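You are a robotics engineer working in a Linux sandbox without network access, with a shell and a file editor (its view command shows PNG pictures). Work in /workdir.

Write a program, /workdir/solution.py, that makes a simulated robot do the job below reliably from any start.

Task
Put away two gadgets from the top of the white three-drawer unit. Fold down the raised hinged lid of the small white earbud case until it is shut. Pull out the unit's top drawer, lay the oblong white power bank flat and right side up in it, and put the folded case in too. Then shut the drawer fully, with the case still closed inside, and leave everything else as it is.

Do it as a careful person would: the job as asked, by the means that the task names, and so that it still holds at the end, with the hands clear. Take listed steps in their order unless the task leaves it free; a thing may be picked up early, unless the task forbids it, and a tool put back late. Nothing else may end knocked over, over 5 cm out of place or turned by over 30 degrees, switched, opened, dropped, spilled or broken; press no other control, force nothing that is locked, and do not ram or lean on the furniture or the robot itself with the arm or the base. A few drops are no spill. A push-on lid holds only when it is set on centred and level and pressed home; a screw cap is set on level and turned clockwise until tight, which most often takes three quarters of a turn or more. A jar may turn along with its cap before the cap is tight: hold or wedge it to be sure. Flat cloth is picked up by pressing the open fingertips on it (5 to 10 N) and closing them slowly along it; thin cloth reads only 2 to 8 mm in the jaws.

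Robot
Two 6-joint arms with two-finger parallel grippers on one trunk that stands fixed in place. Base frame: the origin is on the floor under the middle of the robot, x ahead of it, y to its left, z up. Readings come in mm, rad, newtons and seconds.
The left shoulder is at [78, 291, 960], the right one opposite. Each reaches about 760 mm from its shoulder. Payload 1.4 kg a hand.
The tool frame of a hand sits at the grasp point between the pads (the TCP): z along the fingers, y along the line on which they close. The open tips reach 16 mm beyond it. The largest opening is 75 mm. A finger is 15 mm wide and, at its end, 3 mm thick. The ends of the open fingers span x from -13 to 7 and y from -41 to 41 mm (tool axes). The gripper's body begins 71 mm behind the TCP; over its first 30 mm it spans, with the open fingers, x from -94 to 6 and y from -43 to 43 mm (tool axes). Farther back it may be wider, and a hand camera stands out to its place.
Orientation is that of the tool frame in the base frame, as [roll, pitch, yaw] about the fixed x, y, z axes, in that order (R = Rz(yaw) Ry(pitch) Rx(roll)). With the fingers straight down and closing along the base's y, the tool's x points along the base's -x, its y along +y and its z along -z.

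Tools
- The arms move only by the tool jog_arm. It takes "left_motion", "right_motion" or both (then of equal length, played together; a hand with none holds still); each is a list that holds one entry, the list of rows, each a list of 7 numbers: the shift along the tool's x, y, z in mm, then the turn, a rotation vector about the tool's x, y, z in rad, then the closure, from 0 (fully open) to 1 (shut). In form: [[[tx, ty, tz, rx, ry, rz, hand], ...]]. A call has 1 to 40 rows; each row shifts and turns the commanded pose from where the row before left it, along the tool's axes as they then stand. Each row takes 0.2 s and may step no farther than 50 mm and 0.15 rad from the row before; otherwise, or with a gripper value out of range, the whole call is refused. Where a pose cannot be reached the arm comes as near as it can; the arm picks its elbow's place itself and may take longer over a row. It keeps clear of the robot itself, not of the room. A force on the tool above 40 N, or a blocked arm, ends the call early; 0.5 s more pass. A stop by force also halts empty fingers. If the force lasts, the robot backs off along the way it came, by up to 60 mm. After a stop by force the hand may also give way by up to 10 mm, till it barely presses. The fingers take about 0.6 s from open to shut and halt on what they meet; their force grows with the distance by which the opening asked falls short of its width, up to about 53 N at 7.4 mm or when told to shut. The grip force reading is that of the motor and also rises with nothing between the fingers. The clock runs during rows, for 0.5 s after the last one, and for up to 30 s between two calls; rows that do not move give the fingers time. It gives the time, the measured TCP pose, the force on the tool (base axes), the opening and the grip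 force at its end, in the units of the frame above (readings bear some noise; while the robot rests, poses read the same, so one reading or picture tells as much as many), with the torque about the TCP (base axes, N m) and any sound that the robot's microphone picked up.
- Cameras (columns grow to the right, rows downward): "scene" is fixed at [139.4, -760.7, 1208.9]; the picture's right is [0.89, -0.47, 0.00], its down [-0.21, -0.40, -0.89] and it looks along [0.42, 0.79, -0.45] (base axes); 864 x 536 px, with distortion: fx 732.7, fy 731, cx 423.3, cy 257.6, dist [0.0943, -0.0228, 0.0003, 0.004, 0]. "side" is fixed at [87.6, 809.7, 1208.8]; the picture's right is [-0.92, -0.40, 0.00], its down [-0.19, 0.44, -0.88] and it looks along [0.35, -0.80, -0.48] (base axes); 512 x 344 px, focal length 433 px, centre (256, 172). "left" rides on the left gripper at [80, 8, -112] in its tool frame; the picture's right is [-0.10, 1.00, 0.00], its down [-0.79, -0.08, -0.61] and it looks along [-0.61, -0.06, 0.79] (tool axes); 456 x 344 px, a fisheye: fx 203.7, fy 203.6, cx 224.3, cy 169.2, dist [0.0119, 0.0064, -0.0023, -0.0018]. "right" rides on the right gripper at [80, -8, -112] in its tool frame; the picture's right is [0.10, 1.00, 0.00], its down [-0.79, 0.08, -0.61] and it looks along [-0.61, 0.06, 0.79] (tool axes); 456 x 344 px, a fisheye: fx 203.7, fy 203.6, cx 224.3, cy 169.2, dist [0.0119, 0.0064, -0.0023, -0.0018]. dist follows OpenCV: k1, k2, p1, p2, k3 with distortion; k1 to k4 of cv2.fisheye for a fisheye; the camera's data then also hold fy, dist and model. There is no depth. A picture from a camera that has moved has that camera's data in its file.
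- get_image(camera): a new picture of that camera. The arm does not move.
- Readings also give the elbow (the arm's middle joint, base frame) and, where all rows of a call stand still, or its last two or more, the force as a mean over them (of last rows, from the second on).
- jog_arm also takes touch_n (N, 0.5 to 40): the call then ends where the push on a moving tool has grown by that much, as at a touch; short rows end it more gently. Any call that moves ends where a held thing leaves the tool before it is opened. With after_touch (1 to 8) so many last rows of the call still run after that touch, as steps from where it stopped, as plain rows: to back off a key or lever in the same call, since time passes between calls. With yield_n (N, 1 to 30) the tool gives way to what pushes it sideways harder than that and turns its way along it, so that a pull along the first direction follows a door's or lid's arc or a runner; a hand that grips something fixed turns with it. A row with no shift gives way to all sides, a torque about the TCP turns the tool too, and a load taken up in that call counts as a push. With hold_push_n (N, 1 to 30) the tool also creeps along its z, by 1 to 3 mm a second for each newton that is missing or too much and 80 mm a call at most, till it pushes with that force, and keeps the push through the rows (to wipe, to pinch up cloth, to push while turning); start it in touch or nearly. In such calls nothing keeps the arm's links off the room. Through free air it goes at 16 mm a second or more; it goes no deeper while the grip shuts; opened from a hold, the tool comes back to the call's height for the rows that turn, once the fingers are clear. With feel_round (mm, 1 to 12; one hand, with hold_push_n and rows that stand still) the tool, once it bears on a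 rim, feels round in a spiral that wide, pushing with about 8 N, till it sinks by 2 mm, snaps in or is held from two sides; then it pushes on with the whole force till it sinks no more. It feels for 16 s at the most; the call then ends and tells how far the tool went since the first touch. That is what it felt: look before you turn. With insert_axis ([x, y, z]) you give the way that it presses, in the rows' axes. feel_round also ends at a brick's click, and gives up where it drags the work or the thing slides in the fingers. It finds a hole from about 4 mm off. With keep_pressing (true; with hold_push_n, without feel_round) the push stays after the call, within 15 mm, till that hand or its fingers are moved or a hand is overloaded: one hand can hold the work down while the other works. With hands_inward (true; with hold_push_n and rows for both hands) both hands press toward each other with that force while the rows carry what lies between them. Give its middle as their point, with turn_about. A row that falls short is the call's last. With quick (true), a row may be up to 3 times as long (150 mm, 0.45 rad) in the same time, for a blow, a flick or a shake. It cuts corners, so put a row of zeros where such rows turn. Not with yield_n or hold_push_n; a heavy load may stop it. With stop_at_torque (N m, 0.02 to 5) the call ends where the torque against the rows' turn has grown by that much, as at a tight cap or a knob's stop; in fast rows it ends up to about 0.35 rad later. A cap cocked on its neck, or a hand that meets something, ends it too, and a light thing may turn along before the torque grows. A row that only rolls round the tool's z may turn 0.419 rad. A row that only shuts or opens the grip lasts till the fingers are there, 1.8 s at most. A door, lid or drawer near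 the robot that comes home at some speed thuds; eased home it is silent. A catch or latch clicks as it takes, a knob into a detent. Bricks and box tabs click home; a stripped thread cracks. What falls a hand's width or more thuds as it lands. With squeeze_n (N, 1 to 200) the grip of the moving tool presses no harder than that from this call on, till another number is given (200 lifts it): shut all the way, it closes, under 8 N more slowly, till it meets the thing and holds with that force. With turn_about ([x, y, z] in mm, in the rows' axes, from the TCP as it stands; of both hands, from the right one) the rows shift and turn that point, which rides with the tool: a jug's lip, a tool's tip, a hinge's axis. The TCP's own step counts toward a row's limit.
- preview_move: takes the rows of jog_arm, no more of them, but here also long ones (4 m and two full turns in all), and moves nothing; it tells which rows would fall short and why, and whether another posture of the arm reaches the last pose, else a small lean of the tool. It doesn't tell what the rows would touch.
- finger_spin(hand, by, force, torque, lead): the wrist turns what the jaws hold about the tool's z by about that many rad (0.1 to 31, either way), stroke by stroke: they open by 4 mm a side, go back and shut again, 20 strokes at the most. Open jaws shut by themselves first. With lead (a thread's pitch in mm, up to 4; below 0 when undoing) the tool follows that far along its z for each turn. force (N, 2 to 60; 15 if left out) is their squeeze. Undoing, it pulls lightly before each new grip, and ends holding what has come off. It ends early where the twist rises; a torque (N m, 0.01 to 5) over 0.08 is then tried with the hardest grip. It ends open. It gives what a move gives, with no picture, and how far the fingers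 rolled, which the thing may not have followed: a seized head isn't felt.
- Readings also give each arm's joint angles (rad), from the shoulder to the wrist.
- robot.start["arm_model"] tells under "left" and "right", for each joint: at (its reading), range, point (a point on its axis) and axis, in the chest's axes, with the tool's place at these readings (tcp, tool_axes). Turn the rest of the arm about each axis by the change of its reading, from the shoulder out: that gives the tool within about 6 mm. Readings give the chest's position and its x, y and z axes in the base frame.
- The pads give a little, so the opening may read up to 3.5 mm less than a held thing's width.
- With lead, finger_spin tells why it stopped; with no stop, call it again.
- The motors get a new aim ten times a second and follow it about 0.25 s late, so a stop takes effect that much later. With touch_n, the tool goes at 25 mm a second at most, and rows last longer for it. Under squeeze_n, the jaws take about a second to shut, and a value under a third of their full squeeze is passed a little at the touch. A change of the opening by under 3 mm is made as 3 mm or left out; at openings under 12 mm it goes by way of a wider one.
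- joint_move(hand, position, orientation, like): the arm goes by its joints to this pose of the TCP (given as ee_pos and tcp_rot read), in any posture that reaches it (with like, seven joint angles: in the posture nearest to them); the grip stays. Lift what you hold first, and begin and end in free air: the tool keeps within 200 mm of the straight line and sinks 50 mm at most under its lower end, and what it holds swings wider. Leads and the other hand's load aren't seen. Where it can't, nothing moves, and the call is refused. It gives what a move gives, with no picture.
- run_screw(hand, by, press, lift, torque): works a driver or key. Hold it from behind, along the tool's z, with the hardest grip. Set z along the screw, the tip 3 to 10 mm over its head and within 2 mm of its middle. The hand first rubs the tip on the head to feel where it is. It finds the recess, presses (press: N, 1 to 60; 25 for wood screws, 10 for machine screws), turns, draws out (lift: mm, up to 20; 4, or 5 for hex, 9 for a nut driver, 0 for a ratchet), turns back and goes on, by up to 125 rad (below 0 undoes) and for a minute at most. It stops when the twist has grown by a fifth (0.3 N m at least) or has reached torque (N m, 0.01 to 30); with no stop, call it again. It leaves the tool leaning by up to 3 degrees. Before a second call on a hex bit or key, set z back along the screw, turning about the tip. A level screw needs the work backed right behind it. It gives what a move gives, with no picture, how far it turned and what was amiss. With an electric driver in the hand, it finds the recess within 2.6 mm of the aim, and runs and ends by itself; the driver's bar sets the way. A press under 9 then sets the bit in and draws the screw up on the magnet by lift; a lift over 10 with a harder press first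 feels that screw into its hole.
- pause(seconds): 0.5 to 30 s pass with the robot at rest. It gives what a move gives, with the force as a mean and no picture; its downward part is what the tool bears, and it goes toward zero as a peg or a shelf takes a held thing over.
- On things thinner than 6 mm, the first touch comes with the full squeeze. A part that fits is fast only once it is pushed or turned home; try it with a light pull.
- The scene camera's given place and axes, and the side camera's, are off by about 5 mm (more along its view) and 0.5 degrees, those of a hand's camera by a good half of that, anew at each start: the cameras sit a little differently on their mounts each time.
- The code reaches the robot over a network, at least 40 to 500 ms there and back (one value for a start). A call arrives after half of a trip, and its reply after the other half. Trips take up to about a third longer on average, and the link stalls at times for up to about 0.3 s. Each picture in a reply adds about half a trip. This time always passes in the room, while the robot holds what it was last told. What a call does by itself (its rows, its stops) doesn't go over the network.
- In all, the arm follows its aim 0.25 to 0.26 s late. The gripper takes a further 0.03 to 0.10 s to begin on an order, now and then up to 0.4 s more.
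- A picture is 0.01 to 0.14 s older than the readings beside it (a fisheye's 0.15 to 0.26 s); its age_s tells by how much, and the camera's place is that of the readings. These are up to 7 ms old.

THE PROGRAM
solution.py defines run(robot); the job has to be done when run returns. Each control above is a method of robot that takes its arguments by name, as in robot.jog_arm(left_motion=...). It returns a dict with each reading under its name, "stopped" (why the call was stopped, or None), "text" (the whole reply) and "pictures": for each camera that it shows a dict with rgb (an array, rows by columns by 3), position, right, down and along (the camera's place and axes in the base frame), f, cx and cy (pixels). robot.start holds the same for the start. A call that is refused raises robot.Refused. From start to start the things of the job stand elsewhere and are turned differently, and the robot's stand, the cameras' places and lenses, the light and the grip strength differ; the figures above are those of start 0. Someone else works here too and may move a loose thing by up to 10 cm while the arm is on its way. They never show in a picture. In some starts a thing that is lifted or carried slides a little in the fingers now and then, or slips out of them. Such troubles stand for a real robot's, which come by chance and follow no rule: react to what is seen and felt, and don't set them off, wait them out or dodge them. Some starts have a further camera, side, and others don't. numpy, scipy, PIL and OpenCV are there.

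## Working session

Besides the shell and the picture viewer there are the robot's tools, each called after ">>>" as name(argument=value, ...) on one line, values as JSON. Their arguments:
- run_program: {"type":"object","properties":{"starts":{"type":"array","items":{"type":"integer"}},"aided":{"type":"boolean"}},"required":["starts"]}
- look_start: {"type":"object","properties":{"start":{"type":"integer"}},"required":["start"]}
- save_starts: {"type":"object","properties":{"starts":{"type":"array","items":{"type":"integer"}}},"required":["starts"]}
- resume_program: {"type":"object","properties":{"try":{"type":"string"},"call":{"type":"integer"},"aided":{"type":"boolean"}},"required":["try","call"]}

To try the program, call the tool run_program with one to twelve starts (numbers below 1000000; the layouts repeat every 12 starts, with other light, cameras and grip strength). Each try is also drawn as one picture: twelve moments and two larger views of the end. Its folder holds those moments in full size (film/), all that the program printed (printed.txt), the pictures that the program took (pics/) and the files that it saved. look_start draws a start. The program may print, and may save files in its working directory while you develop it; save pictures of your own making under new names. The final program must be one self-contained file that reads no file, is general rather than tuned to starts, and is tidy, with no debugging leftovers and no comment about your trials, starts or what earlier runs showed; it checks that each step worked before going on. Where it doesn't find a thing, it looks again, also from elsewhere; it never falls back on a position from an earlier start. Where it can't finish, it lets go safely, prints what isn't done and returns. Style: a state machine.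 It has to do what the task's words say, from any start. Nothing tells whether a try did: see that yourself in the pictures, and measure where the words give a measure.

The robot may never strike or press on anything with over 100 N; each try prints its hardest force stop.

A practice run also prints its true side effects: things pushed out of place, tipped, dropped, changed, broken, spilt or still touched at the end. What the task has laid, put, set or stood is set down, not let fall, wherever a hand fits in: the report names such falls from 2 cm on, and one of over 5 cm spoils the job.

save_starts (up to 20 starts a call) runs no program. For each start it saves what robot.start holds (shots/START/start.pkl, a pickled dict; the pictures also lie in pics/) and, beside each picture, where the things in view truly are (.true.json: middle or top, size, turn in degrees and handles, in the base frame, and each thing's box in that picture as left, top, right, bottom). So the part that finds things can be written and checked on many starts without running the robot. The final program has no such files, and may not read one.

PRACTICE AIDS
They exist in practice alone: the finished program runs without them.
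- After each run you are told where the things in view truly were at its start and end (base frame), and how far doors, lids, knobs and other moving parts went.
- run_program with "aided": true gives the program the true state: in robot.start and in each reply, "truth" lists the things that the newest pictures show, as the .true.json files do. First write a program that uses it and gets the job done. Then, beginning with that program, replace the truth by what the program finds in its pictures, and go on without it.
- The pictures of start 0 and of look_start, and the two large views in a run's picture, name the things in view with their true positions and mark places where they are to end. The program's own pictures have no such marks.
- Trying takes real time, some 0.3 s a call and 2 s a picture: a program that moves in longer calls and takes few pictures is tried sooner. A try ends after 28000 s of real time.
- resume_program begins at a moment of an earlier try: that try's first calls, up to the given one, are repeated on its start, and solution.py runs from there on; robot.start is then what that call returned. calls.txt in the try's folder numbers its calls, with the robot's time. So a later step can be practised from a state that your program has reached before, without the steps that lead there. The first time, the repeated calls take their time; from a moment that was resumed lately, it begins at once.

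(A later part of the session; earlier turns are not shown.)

```bash
cd /workdir; ls; wc -l src/*.py; cat dev/build.sh; tail -80 runs/055_start9/log.txt
```

```text
dev
pics
runs
shots
solution.py
src
start0
view
  151 src/a_geo.py
  116 src/b_edges.py
  187 src/c_view.py
  252 src/d_arm.py
   76 src/e_gadget.py
  259 src/f_plan.py
  171 src/g_eyes.py
  399 src/h_job.py
 1611 total
#!/bin/bash
cd /workdir; cat src/*.py > solution.py; [ -n "$1" ] && cat dev/$1.py >> solution.py; python3 -c "import ast;ast.parse(open('solution.py').read())"; wc -l solution.py
>>> PICK: the right arm was stopped: stopped in row 11 (right hand): the force on the tool passed its limit at 46 N (the readings are from after the stop); the commanded pose is now the measured one
RECOVER #220 t=498.6
SURVEY #224 t=505.4
 look#227 right share 0.69 n 106 d [0.8 1.  1.3] [-0.2 -0.4 -0.1] slide 218.8 true 224.0
   seen bank 56/8 [-50.4  22.4 463.8] -48 0 true [-49.9  22.2 464. ] -48 0 
   seen case 52/4 [ 45.2 -68.3 700.5] -4 0 true [ 44.8 -67.8 700. ] -4 0 -0.0
PICK #229 t=510.0
  plan right [-63.3  10.9 481. ] yaw 42 lean 45 cant 0 -> [-121.4   82.8  481.1] yaw 90 lean 45 cant 0
 look#232 right share 0.64 n 53 d [ 0.8 -0.5 -1. ] [0.2 0.3 0.1] slide 218.8 true 224.0
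   !! 233 524.4 None stopped in row 11 (right hand): the force on the tool passed its limit at 51 N (the readings are from after the stop); the commanded pose is now the measured one
>>> PICK: the right arm was stopped: stopped in row 11 (right hand): the force on the tool passed its limit at 51 N (the readings are from after the stop); the commanded pose is now the measured one
RECOVER #233 t=524.4
SURVEY #237 t=531.2
 look#240 right share 0.73 n 111 d [0.5 1.1 1.1] [-0.2 -0.3  0. ] slide 218.7 true 224.0
   seen bank 57/7 [-50.4  22.4 463.9] -48 0 true [-49.9  22.2 464. ] -48 0 
   seen case 51/4 [ 45.3 -68.1 700.5] -4 0 true [ 44.8 -67.8 700. ] -4 0 -0.0
PICK #242 t=535.8
DRAW_NEAR #242 t=535.8
  plan right [-71.7  -3.1 481.7] yaw 48 lean 40 cant 0 -> [-110.4   76.3  481.8] yaw 75 lean 40 cant 0
  drag left [-16.9  61.9 484.9] yaw -135 lean -10 cant 30 way [-19.  -22.4   0. ] end [-69.4   0. ] -48
 look#249 left share 0.67 n 89 d [-0.1  1.6  0.5] [-0.1  0.4  0.7] slide 219.7 true 224.0
 look#252 left share 1.00 n 6 d [0. 0. 0.] [ 0. -0.  0.] slide 219.7 true 224.0
   UNSEEN bank 5/0 [-54.2  18.4 463.9] -47 0 true [-49.9  22.2 464. ] -48 0 
>>> DRAW_NEAR: the power bank is not where it was
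RECOVER #252 t=568.9
SURVEY #256 t=577.5
 look#259 left share 0.89 n 95 d [-0.3  0.3  0.6] [ 0.3 -0.1 -0.3] slide 222.3 true 224.0
   seen bank 61/11 [-50.2  22.2 463.8] -48 0 true [-49.9  22.2 464. ] -48 0 
   seen case 33/3 [ 46.1 -70.7 699.5] -4 0 true [ 44.8 -67.8 700. ] -4 0 -0.0
PICK #261 t=583.3
  plan right [-63.1  10.8 480.9] yaw 42 lean 45 cant 0 -> [-123.1   82.8  481.1] yaw 90 lean 45 cant 0
 look#267 right share 0.69 n 54 d [ 0.5 -0.4 -1.6] [ 0.2  0.4 -0. ] slide 222.3 true 224.0
 look#270 right share 0.92 n 13 d [0. 0. 0.] [-0.  0. -0.] slide 222.3 true 224.0
   seen bank 24/0 [-53.6  23.9 464.5] -49 0 true [-49.9  22.2 464. ] -48 0 
 look#274 right share 0.00 n 11 d [0.7 0.5 0.5] [ 0.  -0.1 -0. ] slide 222.3 true 224.0
   seen bank 23/0 [-52.5  26.3 464.7] -49 0 true [-49.9  22.2 464. ] -48 0 
  entered #279 t=629.8 miss [-0.4  2.   1.4] F [-3.7, -3.2, 5.6] op 62.8 q3 1.12
  gripped #280 t=632.2 [-59.2  22.7 468.6] F [-3.8, -3.9, 6.4] op 34.8 q3 1.11
LAY #280 t=632.2
 look#283 right share 0.00 n 10 d [0. 0. 0.] [0. 0. 0.] slide 222.3 true 222.9
   held [-63.   31.2 495.3] -47 op 34.8 true [-62.8  24.  491. ] -48 1 
 look#286 right share 0.00 n 0 d [0. 0. 0.] [ 0. -0. -0.] slide 222.3 true 222.9
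   held [-133.9   96.6  490.5] 0 op 34.8 true [-126.1   85.9  489. ] -2 2 
  pressed True #289 t=647.4 [-131.    98.5  468.1] F [-1.9, -2.2, 4.9] op 34.8 q3 0.83
SURVEY #294 t=657.2
 look#297 right share 0.75 n 115 d [-1.9  1.2  4.3] [-0.4 -0.1 -0.3] slide 218.9 true 219.1
   seen bank 48/0 [-132.1   98.4  463.7] 1 0 true [-130.4   98.2  464. ] 2 0 
   seen case 50/4 [ 45.3 -67.8 700.5] -4 0 true [ 44.8 -67.8 700. ] -4 0 -0.0
PICK #299 t=662.8
  plan right [ 43.2 -68.1 719.4] yaw 2 lean 30 cant -0 -> [-98.5 -21.9 482.9] yaw 60 lean 30 cant 0
 look#302 right share 0.84 n 71 d [ 1.7  0.5 -0.7] [-0.1 -0.1  0.3] slide 218.9 true 219.1
   seen case 24/0 [ 46.  -69.3 699.8] -4 0 true [ 44.8 -67.8 700. ] -4 0 -0.0
 look#306 right share 0.80 n 84 d [-0.  -0.1 -0.5] [-0.   0.1  0.1] slide 218.9 true 219.1
   seen case 17/0 [ 44.5 -69.3 700.3] -5 0 true [ 44.8 -67.8 700. ] -4 0 -0.0
  entered #311 t=692.9 miss [-0.4  0.3 -1. ] F [-1.8, 0.5, 2.1] op 74.7 q3 0.94
  gripped #312 t=695.0 [ 49.2 -68.3 702.4] F [-0.8, 0.5, 1.8] op 60.1 q3 0.94
LAY #312 t=695.0
 look#315 right share 0.79 n 88 d [-0.3 -0.6 -1. ] [0.2 0.1 0. ] slide 218.9 true 219.1
   held [ 52.5 -66.  742. ] 2 op 60.1 true [ 52.  -65.2 742. ] 0 0 -0.0
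 look#318 right share 0.62 n 58 d [ 2.2  0.9 -1.9] [ 0.5  0.  -0.1] slide 219.0 true 219.1
   held [-92.4 -19.9 745.6] 60 op 60.0 true [-90.7 -23.4 747. ] 56 1 -0.0
 look#321 right share 0.00 n 7 d [0. 0. 0.] [-0. -0.  0.] slide 219.0 true 219.1
   held [-100.3  -17.6  490.3] 60 op 59.6 true [-95.7 -22.1 491. ] 60 3 0.1
  pressed True #325 t=719.1 [-96.6 -13.2 466.4] F [-1.0, -0.1, 3.4] op 59.6 q3 1.18
SURVEY #330 t=728.9
 look#333 right share 0.76 n 114 d [-0.6 -0.3  3.9] [-0.3 -0.1  0. ] slide 216.8 true 219.1
   seen bank 48/0 [-131.9   99.   463.6] 1 0 true [-130.4   98.2  464. ] 2 0 
   seen case 46/2 [-92.6 -17.4 464.4] 59 0 true [-91.4 -18.4 464. ] 60 0 -0.0
SHUT_DRAWER #335 t=733.3
  plan left [-252.4   10.   584.6] yaw -90 lean 0 cant 15 -> [-35.6  10.  584.6] yaw -90 lean 5 cant 20 0
 look#342 left share 0.86 n 80 d [ 2.1  1.5 -0.2] [ 0.   0.5 -0.2] slide 221.4 true 219.1
 look#345 left share 0.91 n 63 d [ 0.1 -0.4 -0.8] [-0.  -0.1  0. ] slide 221.4 true 219.1
  entered #346 t=763.6 miss [2.5 3.  1. ] F [-1.9, 2.5, 4.3] op 23.9 q3 1.70
  gripped #347 t=765.6 [-250.8   14.7  569.9] F [-0.7, -0.1, 2.3] op 9.5 q3 1.69
   !! 352 778.0 thud None
  pressed True #355 t=782.7 [-26.6  12.2 563.9] F [-12.3, 4.2, 7.2] op 9.5 q3 0.68
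 look#360 left share 0.67 n 134 d [0.6 2.6 1.1] [-0.1 -0.1 -0.1] slide 0.7 true -0.0
SURVEY #362 t=794.2
 look#365 left share 0.86 n 237 d [ 2.5 -2.4  1.5] [-0.2 -0.4  0.3] slide 0.2 true -0.0
FINISH #365 t=800.2
```

```bash
cd /workdir; cat src/h_job.py
```

```text
# ---------------------------------------------------------------- the job

class State(Enum):
    FIND_UNIT = auto()
    SURVEY = auto()
    FOLD_LID = auto()
    OPEN_DRAWER = auto()
    OPEN_WIDER = auto()
    DRAW_NEAR = auto()
    PICK = auto()
    TURN_OVER = auto()
    LAY = auto()
    SHUT_DRAWER = auto()
    RECOVER = auto()
    GIVE_UP = auto()
    FINISH = auto()
    END = auto()


MOST_TRIES = {State.FIND_UNIT: 3, State.SURVEY: 40, State.FOLD_LID: 6, State.OPEN_DRAWER: 6, State.OPEN_WIDER: 2,
              State.DRAW_NEAR: 9, State.PICK: 20, State.TURN_OVER: 5, State.LAY: 10, State.SHUT_DRAWER: 6,
              State.RECOVER: 16}

# Poses from which the left hand looks over the unit (x, y, z, yaw, lean); the right one's are mirrored
VIEWPOINTS = [(-130, 50, 860, -0.25, 0.21), (-40, 20, 865, 0.0, 0.52),
              (-120, -40, 840, -0.1, 0.05), (-70, 130, 840, -0.6, 0.4)]


class Job:
    """The state machine. Each step ends in SURVEY, which looks at what has come of it and picks the next one."""

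    def __init__(self, robot):
        self.robot = robot
        self.arms = [Arm(robot, name) for name in ('left', 'right')]
        self.eyes = Eyes(robot, self.arms)
        self.bank = Gadget('power bank', BANK)
        self.case = Gadget('earbud case', CASE, lid=rad(100))
        self.gadgets = self.bank, self.case
        self.busy = None            # the arm at work; the other one is parked
        self.gadget = None          # the gadget to be stowed next
        self.grasp = None           # how it is held, while it is
        self.place = None           # where it is to go
        self.packed = False         # both gadgets have been seen to lie in the drawer as they should
        self.tries, self.losses = Counter(), 0

    def run(self):
        state = State.FIND_UNIT
        while state is not State.END:
            self.tries[state] += 1
            if self.tries[state] > MOST_TRIES.get(state, 1):
                state = State.GIVE_UP
            try:
                state = getattr(self, state.name.lower())()
            except (Trouble, self.robot.Refused, np.linalg.LinAlgError) as trouble:
                print(f'{state.name}: {trouble}')
                if state in (State.GIVE_UP, State.FINISH):
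                    state = State.END
                else:
                    self.losses += isinstance(trouble, Lost)
                    state = State.RECOVER if self.losses < 2 else State.GIVE_UP

    def others(self, gadget):
        return [other.box for other in self.gadgets if other is not gadget and other.frame is not None]

    # getting about

    def rise(self, arm):
        """Go up to the safe height, along a line close by that leaves the hand room."""
        here = arm.pose
        if SAFE_Z - here[2, 3] > 100:
            _, foot, head = arm.shaft(shifted(here, Z * 50), arm.opening, unit_boxes(self.eyes.slide))
            arm.glide(shifted(here, Z * 20), foot, head, step=20)
        elif SAFE_Z - here[2, 3] > 10:
            arm.glide(arm.within_reach(shifted(here, Z * (SAFE_Z - here[2, 3]))), step=25)

    def leave(self, arm):
        """Rise, and open the fingers where they have room."""
        self.rise(arm)
        arm.grip(FULL_OPENING)

    def park(self, arm):
        if not arm.parked:
            self.rise(arm)
            arm.swing(FOLDED)
            arm.swing(PARKED)

    def engage(self, arm):
        """Make room for this arm, and turn it toward the work."""
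        if self.busy is not arm:
            self.park(self.arms[arm is self.arms[0]])
            self.busy = arm
        if arm.parked:
            arm.swing(FOLDED)

    def travel(self, arm, goal, opening=FULL_OPENING):
        """Go to a pose from above; deep in the drawer, to the nearest one that leaves room."""
        if arm.last_look is None:
            self.look_over(arm)
        self.engage(arm)
        self.rise(arm)
        if goal[2, 3] < TUB_Z:
            goal = arm.shaft(goal, opening, unit_boxes(self.eyes.slide))[1]
        arm.closure = 1 - opening / FULL_OPENING
        arm.swing_to(shifted(goal, Z * max(SAFE_Z - goal[2, 3], 0)))
        if goal[2, 3] < TUB_Z:
            self.eyes.look(arm)
        if norm(arm.miss(goal)) > 15:
            arm.glide(goal, step=25)

    # looking

    def glance(self, arm):
        """A picture from the drawn-in hand, which is safe to take before the unit is found."""
        self.engage(arm)
        arm.swing(FOLDED)
        arm.rest()
        view = self.eyes.picture(arm.name)
        view.blank_gripper(arm.mount, arm.opening)
        return view

    def look_over(self, arm, viewpoints=VIEWPOINTS):
        """A picture from the first viewpoint, or from the next ones while the hand has not yet seen the unit."""
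        self.engage(arm)
        self.rise(arm)
        for x, y, z, yaw, lean in viewpoints:
            arm.swing_to(pose((x, y * arm.side, z), hand_axes(yaw * arm.side, lean)))
            view = self.eyes.look(arm)
            if arm.last_look is not None:
                return view
        raise Trouble(f'the {arm.name} hand does not see the unit')

    def find_gadgets(self, first_view):
        """Find both gadgets, looking from further places and with the other hand while one is missing."""
        this, other = self.busy, self.arms[self.busy is self.arms[0]]
        places = [(arm, VIEWPOINTS[k:]) for arm in (this, other) for k in range(len(VIEWPOINTS))][1:]
        views, fixed, missing = [first_view], self.eyes.look_fixed(), list(self.gadgets)
        while missing:
            gadget = missing[0]
            if self.eyes.find(gadget, views[-3:] + fixed):
                missing.pop(0)
            elif places:
                views.append(self.look_over(*places.pop(0)))
                fixed = self.eyes.look_fixed()
            else:
                raise Lost(f'the {gadget.name} is nowhere to be seen')

    def watch(self, arm, gadget, limit):
        """Look at the gadget from close by; the plan is off if it has moved by more than the limit.

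        If it does not show, the plan is off too, unless that has happened before and a survey has then found it here.
        """
        before, view = replace(gadget, shaded=True), self.eyes.look(arm)
        if not self.eyes.believe(gadget, self.eyes.search_near([before], [view]), 5):
            before, gadget.overlooked = gadget.overlooked, before
        if before is None or gadget.apart(before) > limit:
            raise Trouble(f'the {gadget.name} is not where it was')

    # states

    def find_unit(self):
        """Look for the unit with the fixed cameras, then with the hands' cameras too, then with those alone."""
        pictures, tries = self.robot.start['pictures'], self.tries[State.FIND_UNIT]
        views = {name: View(pictures[name]) for name in ('scene', 'side') if name in pictures and tries < 3}
        views.update({arm.name: self.glance(arm) for arm in self.arms if tries > 1})
        self.eyes.find_unit(views)
        self.engage(self.arms[1])
        return State.SURVEY

    def survey(self):
        """Look at the drawer, the lid and the gadgets, and choose the first step that is not yet done."""
        eyes = self.eyes
        view = self.look_over(self.busy)
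        if self.packed:
            return State.FINISH if eyes.slide < SHUT_SLIDE else State.SHUT_DRAWER
        if eyes.slide < WIDE_SLIDE and any(gadget.in_drawer for gadget in self.gadgets):
            return State.OPEN_DRAWER
        self.find_gadgets(view)
        if self.case.lid:
            return State.FOLD_LID
        if eyes.slide < WIDE_SLIDE:
            return State.OPEN_DRAWER
        for self.gadget in self.gadgets:
            if not (self.gadget.laid and self.gadget.in_drawer):
                return State.PICK
        self.packed = True
        return State.SHUT_DRAWER

    def fold_lid(self):
        """Draw the lid over with the fingertips, and press it down."""
        case = self.case
        arm, axes = plan_fold(self.arms, case, unit_boxes(self.eyes.slide) + self.others(case))

        def behind():
            return shifted(lid_stroke(case, axes, [case.lid])[0], 9 * case.frame[:3, 0] + 8 * Z)

        self.travel(arm, arm.drawn_in(behind(), 50, 45))
        self.watch(arm, case, 20)
        arm.grip(FOLD_OPENING)
        arm.glide(arm.drawn_in(behind(), 22, 28))
        self.watch(arm, case, 12)
        arm.enter(behind(), Z * 18, 7)
        arm.glide(*lid_stroke(case, axes, np.linspace(case.lid, 0, 11)), step=5, free=False)
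        arm.press(-Z, 4, 14)
        arm.glide(shifted(arm.pose, Z * 35), step=10, free=False)
        arm.grip(FULL_OPENING)
        return State.SURVEY

    def move_drawer(self, ends):
        """Take hold of the drawer and slide it to the first of the ends that an arm reaches well."""
        eyes = self.eyes
        start = eyes.slide
        arm, first, last, end = plan_stroke(self.arms, start, ends)

        def at_handhold(back):
            return shifted(first, X * (start - eyes.slide - 1.5)) @ pose(-Z * back)

        self.travel(arm, at_handhold(80), BAR_OPENING)
        eyes.doubt(6)                   # from afar the two edges of the front are easily mixed up
        eyes.look(arm)
        arm.glide(at_handhold(32))
        eyes.look(arm)
        eyes.doubt(30)                  # from here on the hand may move the drawer
        arm.enter(at_handhold(0), -28 * first[:3, 2], 5)
        arm.grip(0, squeeze_n=12)
        if not 4 < arm.opening < 15:
            raise Trouble('the fingers have no hold of the drawer')
        before = arm.pose
        try:
            arm.glide(last, step=9, free=False)
            if end == 0:
                arm.press(X, 9, 60)
            elif end > start:
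                arm.press(-X, 12, arm.miss(last)[0] - 4)
        finally:
            self.drawer_moved(before[0, 3] - arm.pose[0, 3])
        arm.relax()
        arm.grip(BAR_OPENING)
        arm.glide(arm.pose @ pose(-Z * 60), step=10, free=False)
        eyes.look(arm)
        self.leave(arm)
        return State.SURVEY

    def drawer_moved(self, by):
        self.eyes.slide, self.eyes.slide_doubt = self.eyes.slide + by, 8.0
        for gadget in self.gadgets:
            if gadget.in_drawer:
                gadget.frame = shifted(gadget.frame, -X * by)

    def open_drawer(self):
        return self.move_drawer(np.arange(230, 120 if self.eyes.slide < 100 else WIDE_SLIDE, -10))

    def open_wider(self):
        """Make room for the hand round a gadget that has fallen into the drawer."""
        return self.move_drawer([FULL_SLIDE])

    def shut_drawer(self):
        return self.move_drawer([0, 120] if self.eyes.slide > 150 else [0])

    def draw_near(self):
        """Slide a gadget that cannot be picked up where it lies to a better place."""
        gadget = self.gadget
        gadget.misses = 0
        try:
            drag = plan_shift(self.arms, gadget, self.eyes.slide, self.others(gadget))
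        except OutOfReach:
            if not gadget.in_drawer:
                raise
            print(f'Not done: laying the {gadget.name} down. It has fallen into the drawer where no hand fits in.')
            gadget.laid = True
            return State.SURVEY
        arm = drag.arm
        inward, opening, dip = (0, drag.opening, gadget.size[2] - 8) if gadget.in_drawer else (45, FULL_OPENING, 20)
        self.travel(arm, arm.drawn_in(gadget.frame @ drag.hook, inward, 55), opening)
        self.watch(arm, gadget, 25)
        arm.grip(drag.opening)
        hook, last = gadget.frame @ drag.hook, gadget.frame @ drag.last
        arm.enter(shifted(hook, Z * 12), Z * 20, 7)
        gadget.hooks += (hook,)
        arm.glide(shifted(hook, -Z * dip), shifted(last, -Z * dip), shifted(last, Z * 16 - 0.1 * drag.way),
                  step=5, free=False)
        arm.glide(shifted(hook if gadget.in_drawer else arm.pose, Z * 30), step=10, free=False)
        self.leave(arm)
        gadget.frame = drag.end
        return State.SURVEY

    def pick(self):
        """Grip the gadget in a way that also lets the hand set it down in the drawer."""
        gadget = self.gadget
        gadget.misses += 1
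        if gadget.misses > 3:
            return State.DRAW_NEAR
        try:
            grasp, self.place = plan_stow(self.arms, gadget, self.eyes.slide, self.others(gadget))
        except OutOfReach:
            cramped = gadget.in_drawer and self.eyes.slide < FULL_SLIDE - 12
            may_try = self.tries[State.OPEN_WIDER] < MOST_TRIES[State.OPEN_WIDER]
            return State.OPEN_WIDER if cramped and may_try else State.DRAW_NEAR
        arm = grasp.arm

        def above(height):
            return shifted(gadget.frame @ grasp.approach, Z * height)

        self.travel(arm, arm.drawn_in(above(HIGH_HOVER), 0 if gadget.in_drawer else 25, 0))
        self.watch(arm, gadget, 25)
        arm.grip(grasp.opening)
        arm.glide(above(HOVER + 15), above(HOVER))
        self.watch(arm, gadget, 12)
        arm.enter(above(0), Z * (HOVER - 5), 4.5)
        arm.grip(0, squeeze_n=30)
        if not grasp.holds:
            raise Trouble(f'the {gadget.name} is not in the fingers')
        self.grasp, gadget.laid, gadget.misses = grasp, False, 0
        return State.TURN_OVER if gadget.face_down else State.LAY

    def turn_over(self):
        """Hold the power bank lightly by one end, and let the edge of the top swing it round in the fingers."""
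        arm = self.grasp.arm
        entry, *sweep = plan_turn(self.grasp, self.eyes.slide, self.others(self.bank))
        self.rise(arm)
        arm.swing_to(shifted(entry, Z * (SAFE_Z - entry[2, 3])))
        self.check_hold()
        arm.glide(entry, step=15)
        self.check_hold()
        arm.grip(0, squeeze_n=5)
        arm.glide(*sweep, step=5, free=False)
        if norm(arm.miss(sweep[-1])) > 18:
            raise Trouble('the hand has not come over the edge of the top')
        self.bank.frame = pose(carry(sweep[-1], FINGERTIP) - 25 * X, about(Z, np.pi / 2))
        self.set_down(30)
        return State.SURVEY

    def lay(self):
        """Carry the held gadget to its place and set it down."""
        gadget, grasp = self.gadget, self.grasp
        arm, goal = grasp.arm, self.place @ grasp.hold
        aloft = shifted(goal, Z * (HOVER if gadget.in_drawer else CARRY_Z - FLOOR_Z))
        arm.glide(shifted(arm.pose, Z * (aloft[2, 3] - arm.pose[2, 3])), step=8, free=False)
        self.check_hold()
        arm.glide(aloft, step=15)
        self.check_hold()
        if not gadget.in_drawer:
            arm.glide(shifted(goal, Z * 25), step=15)
            self.check_hold()
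        arm.glide(shifted(goal, Z * 4), step=5, free=False)
        self.set_down(30)
        gadget.frame, gadget.laid, gadget.fallen = self.place, not gadget.on_edge, gadget.standing
        return State.SURVEY

    def check_hold(self):
        self.eyes.look(self.grasp.arm)
        if not self.grasp.holds:
            raise Trouble(f'the {self.gadget.name} has slipped out of the fingers')

    def set_down(self, limit):
        """Lower the held gadget till it is borne, and let go of it."""
        arm = self.grasp.arm
        if not arm.press(-Z, 4, limit):
            raise Trouble(f'nothing bears the {self.gadget.name}')
        arm.relax()
        arm.grip(self.grasp.opening)
        self.grasp = None
        arm.glide(shifted(arm.pose, Z * 35), step=10, free=False)
        self.leave(arm)

    def recover(self):
        """Go on with a gadget that is still held; otherwise free the hand and look again."""
        if all(arm.last_look is None for arm in self.arms):
            return State.FIND_UNIT
        arm = self.busy
        arm.relax()
        if self.grasp and self.grasp.holds:
            return State.TURN_OVER if self.gadget.face_down else State.LAY
        if self.grasp:
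            self.grasp, self.gadget.fallen = None, True
        self.eyes.doubt(3)
        arm.grip(min(max(arm.opening + 14, BAR_OPENING), FULL_OPENING))
        self.leave(arm)
        return State.SURVEY

    def give_up(self):
        """Tell what is not done, and set down what is held."""
        steps = [('folding the lid shut', not self.case.lid)]
        steps += [(f'laying the {each.name} in the drawer', each.laid and each.in_drawer) for each in self.gadgets]
        print('Not done:', ', '.join([step for step, done in steps if not done] + ['shutting the drawer fully']) + '.')
        if self.grasp and self.grasp.holds:
            self.set_down(self.busy.pose[2, 3] - FLOOR_Z)
        return State.FINISH

    def finish(self):
        if self.busy:
            self.busy.closure = 0.0
            self.park(self.busy)
        return State.END


def run(robot):
    Job(robot).run()
```

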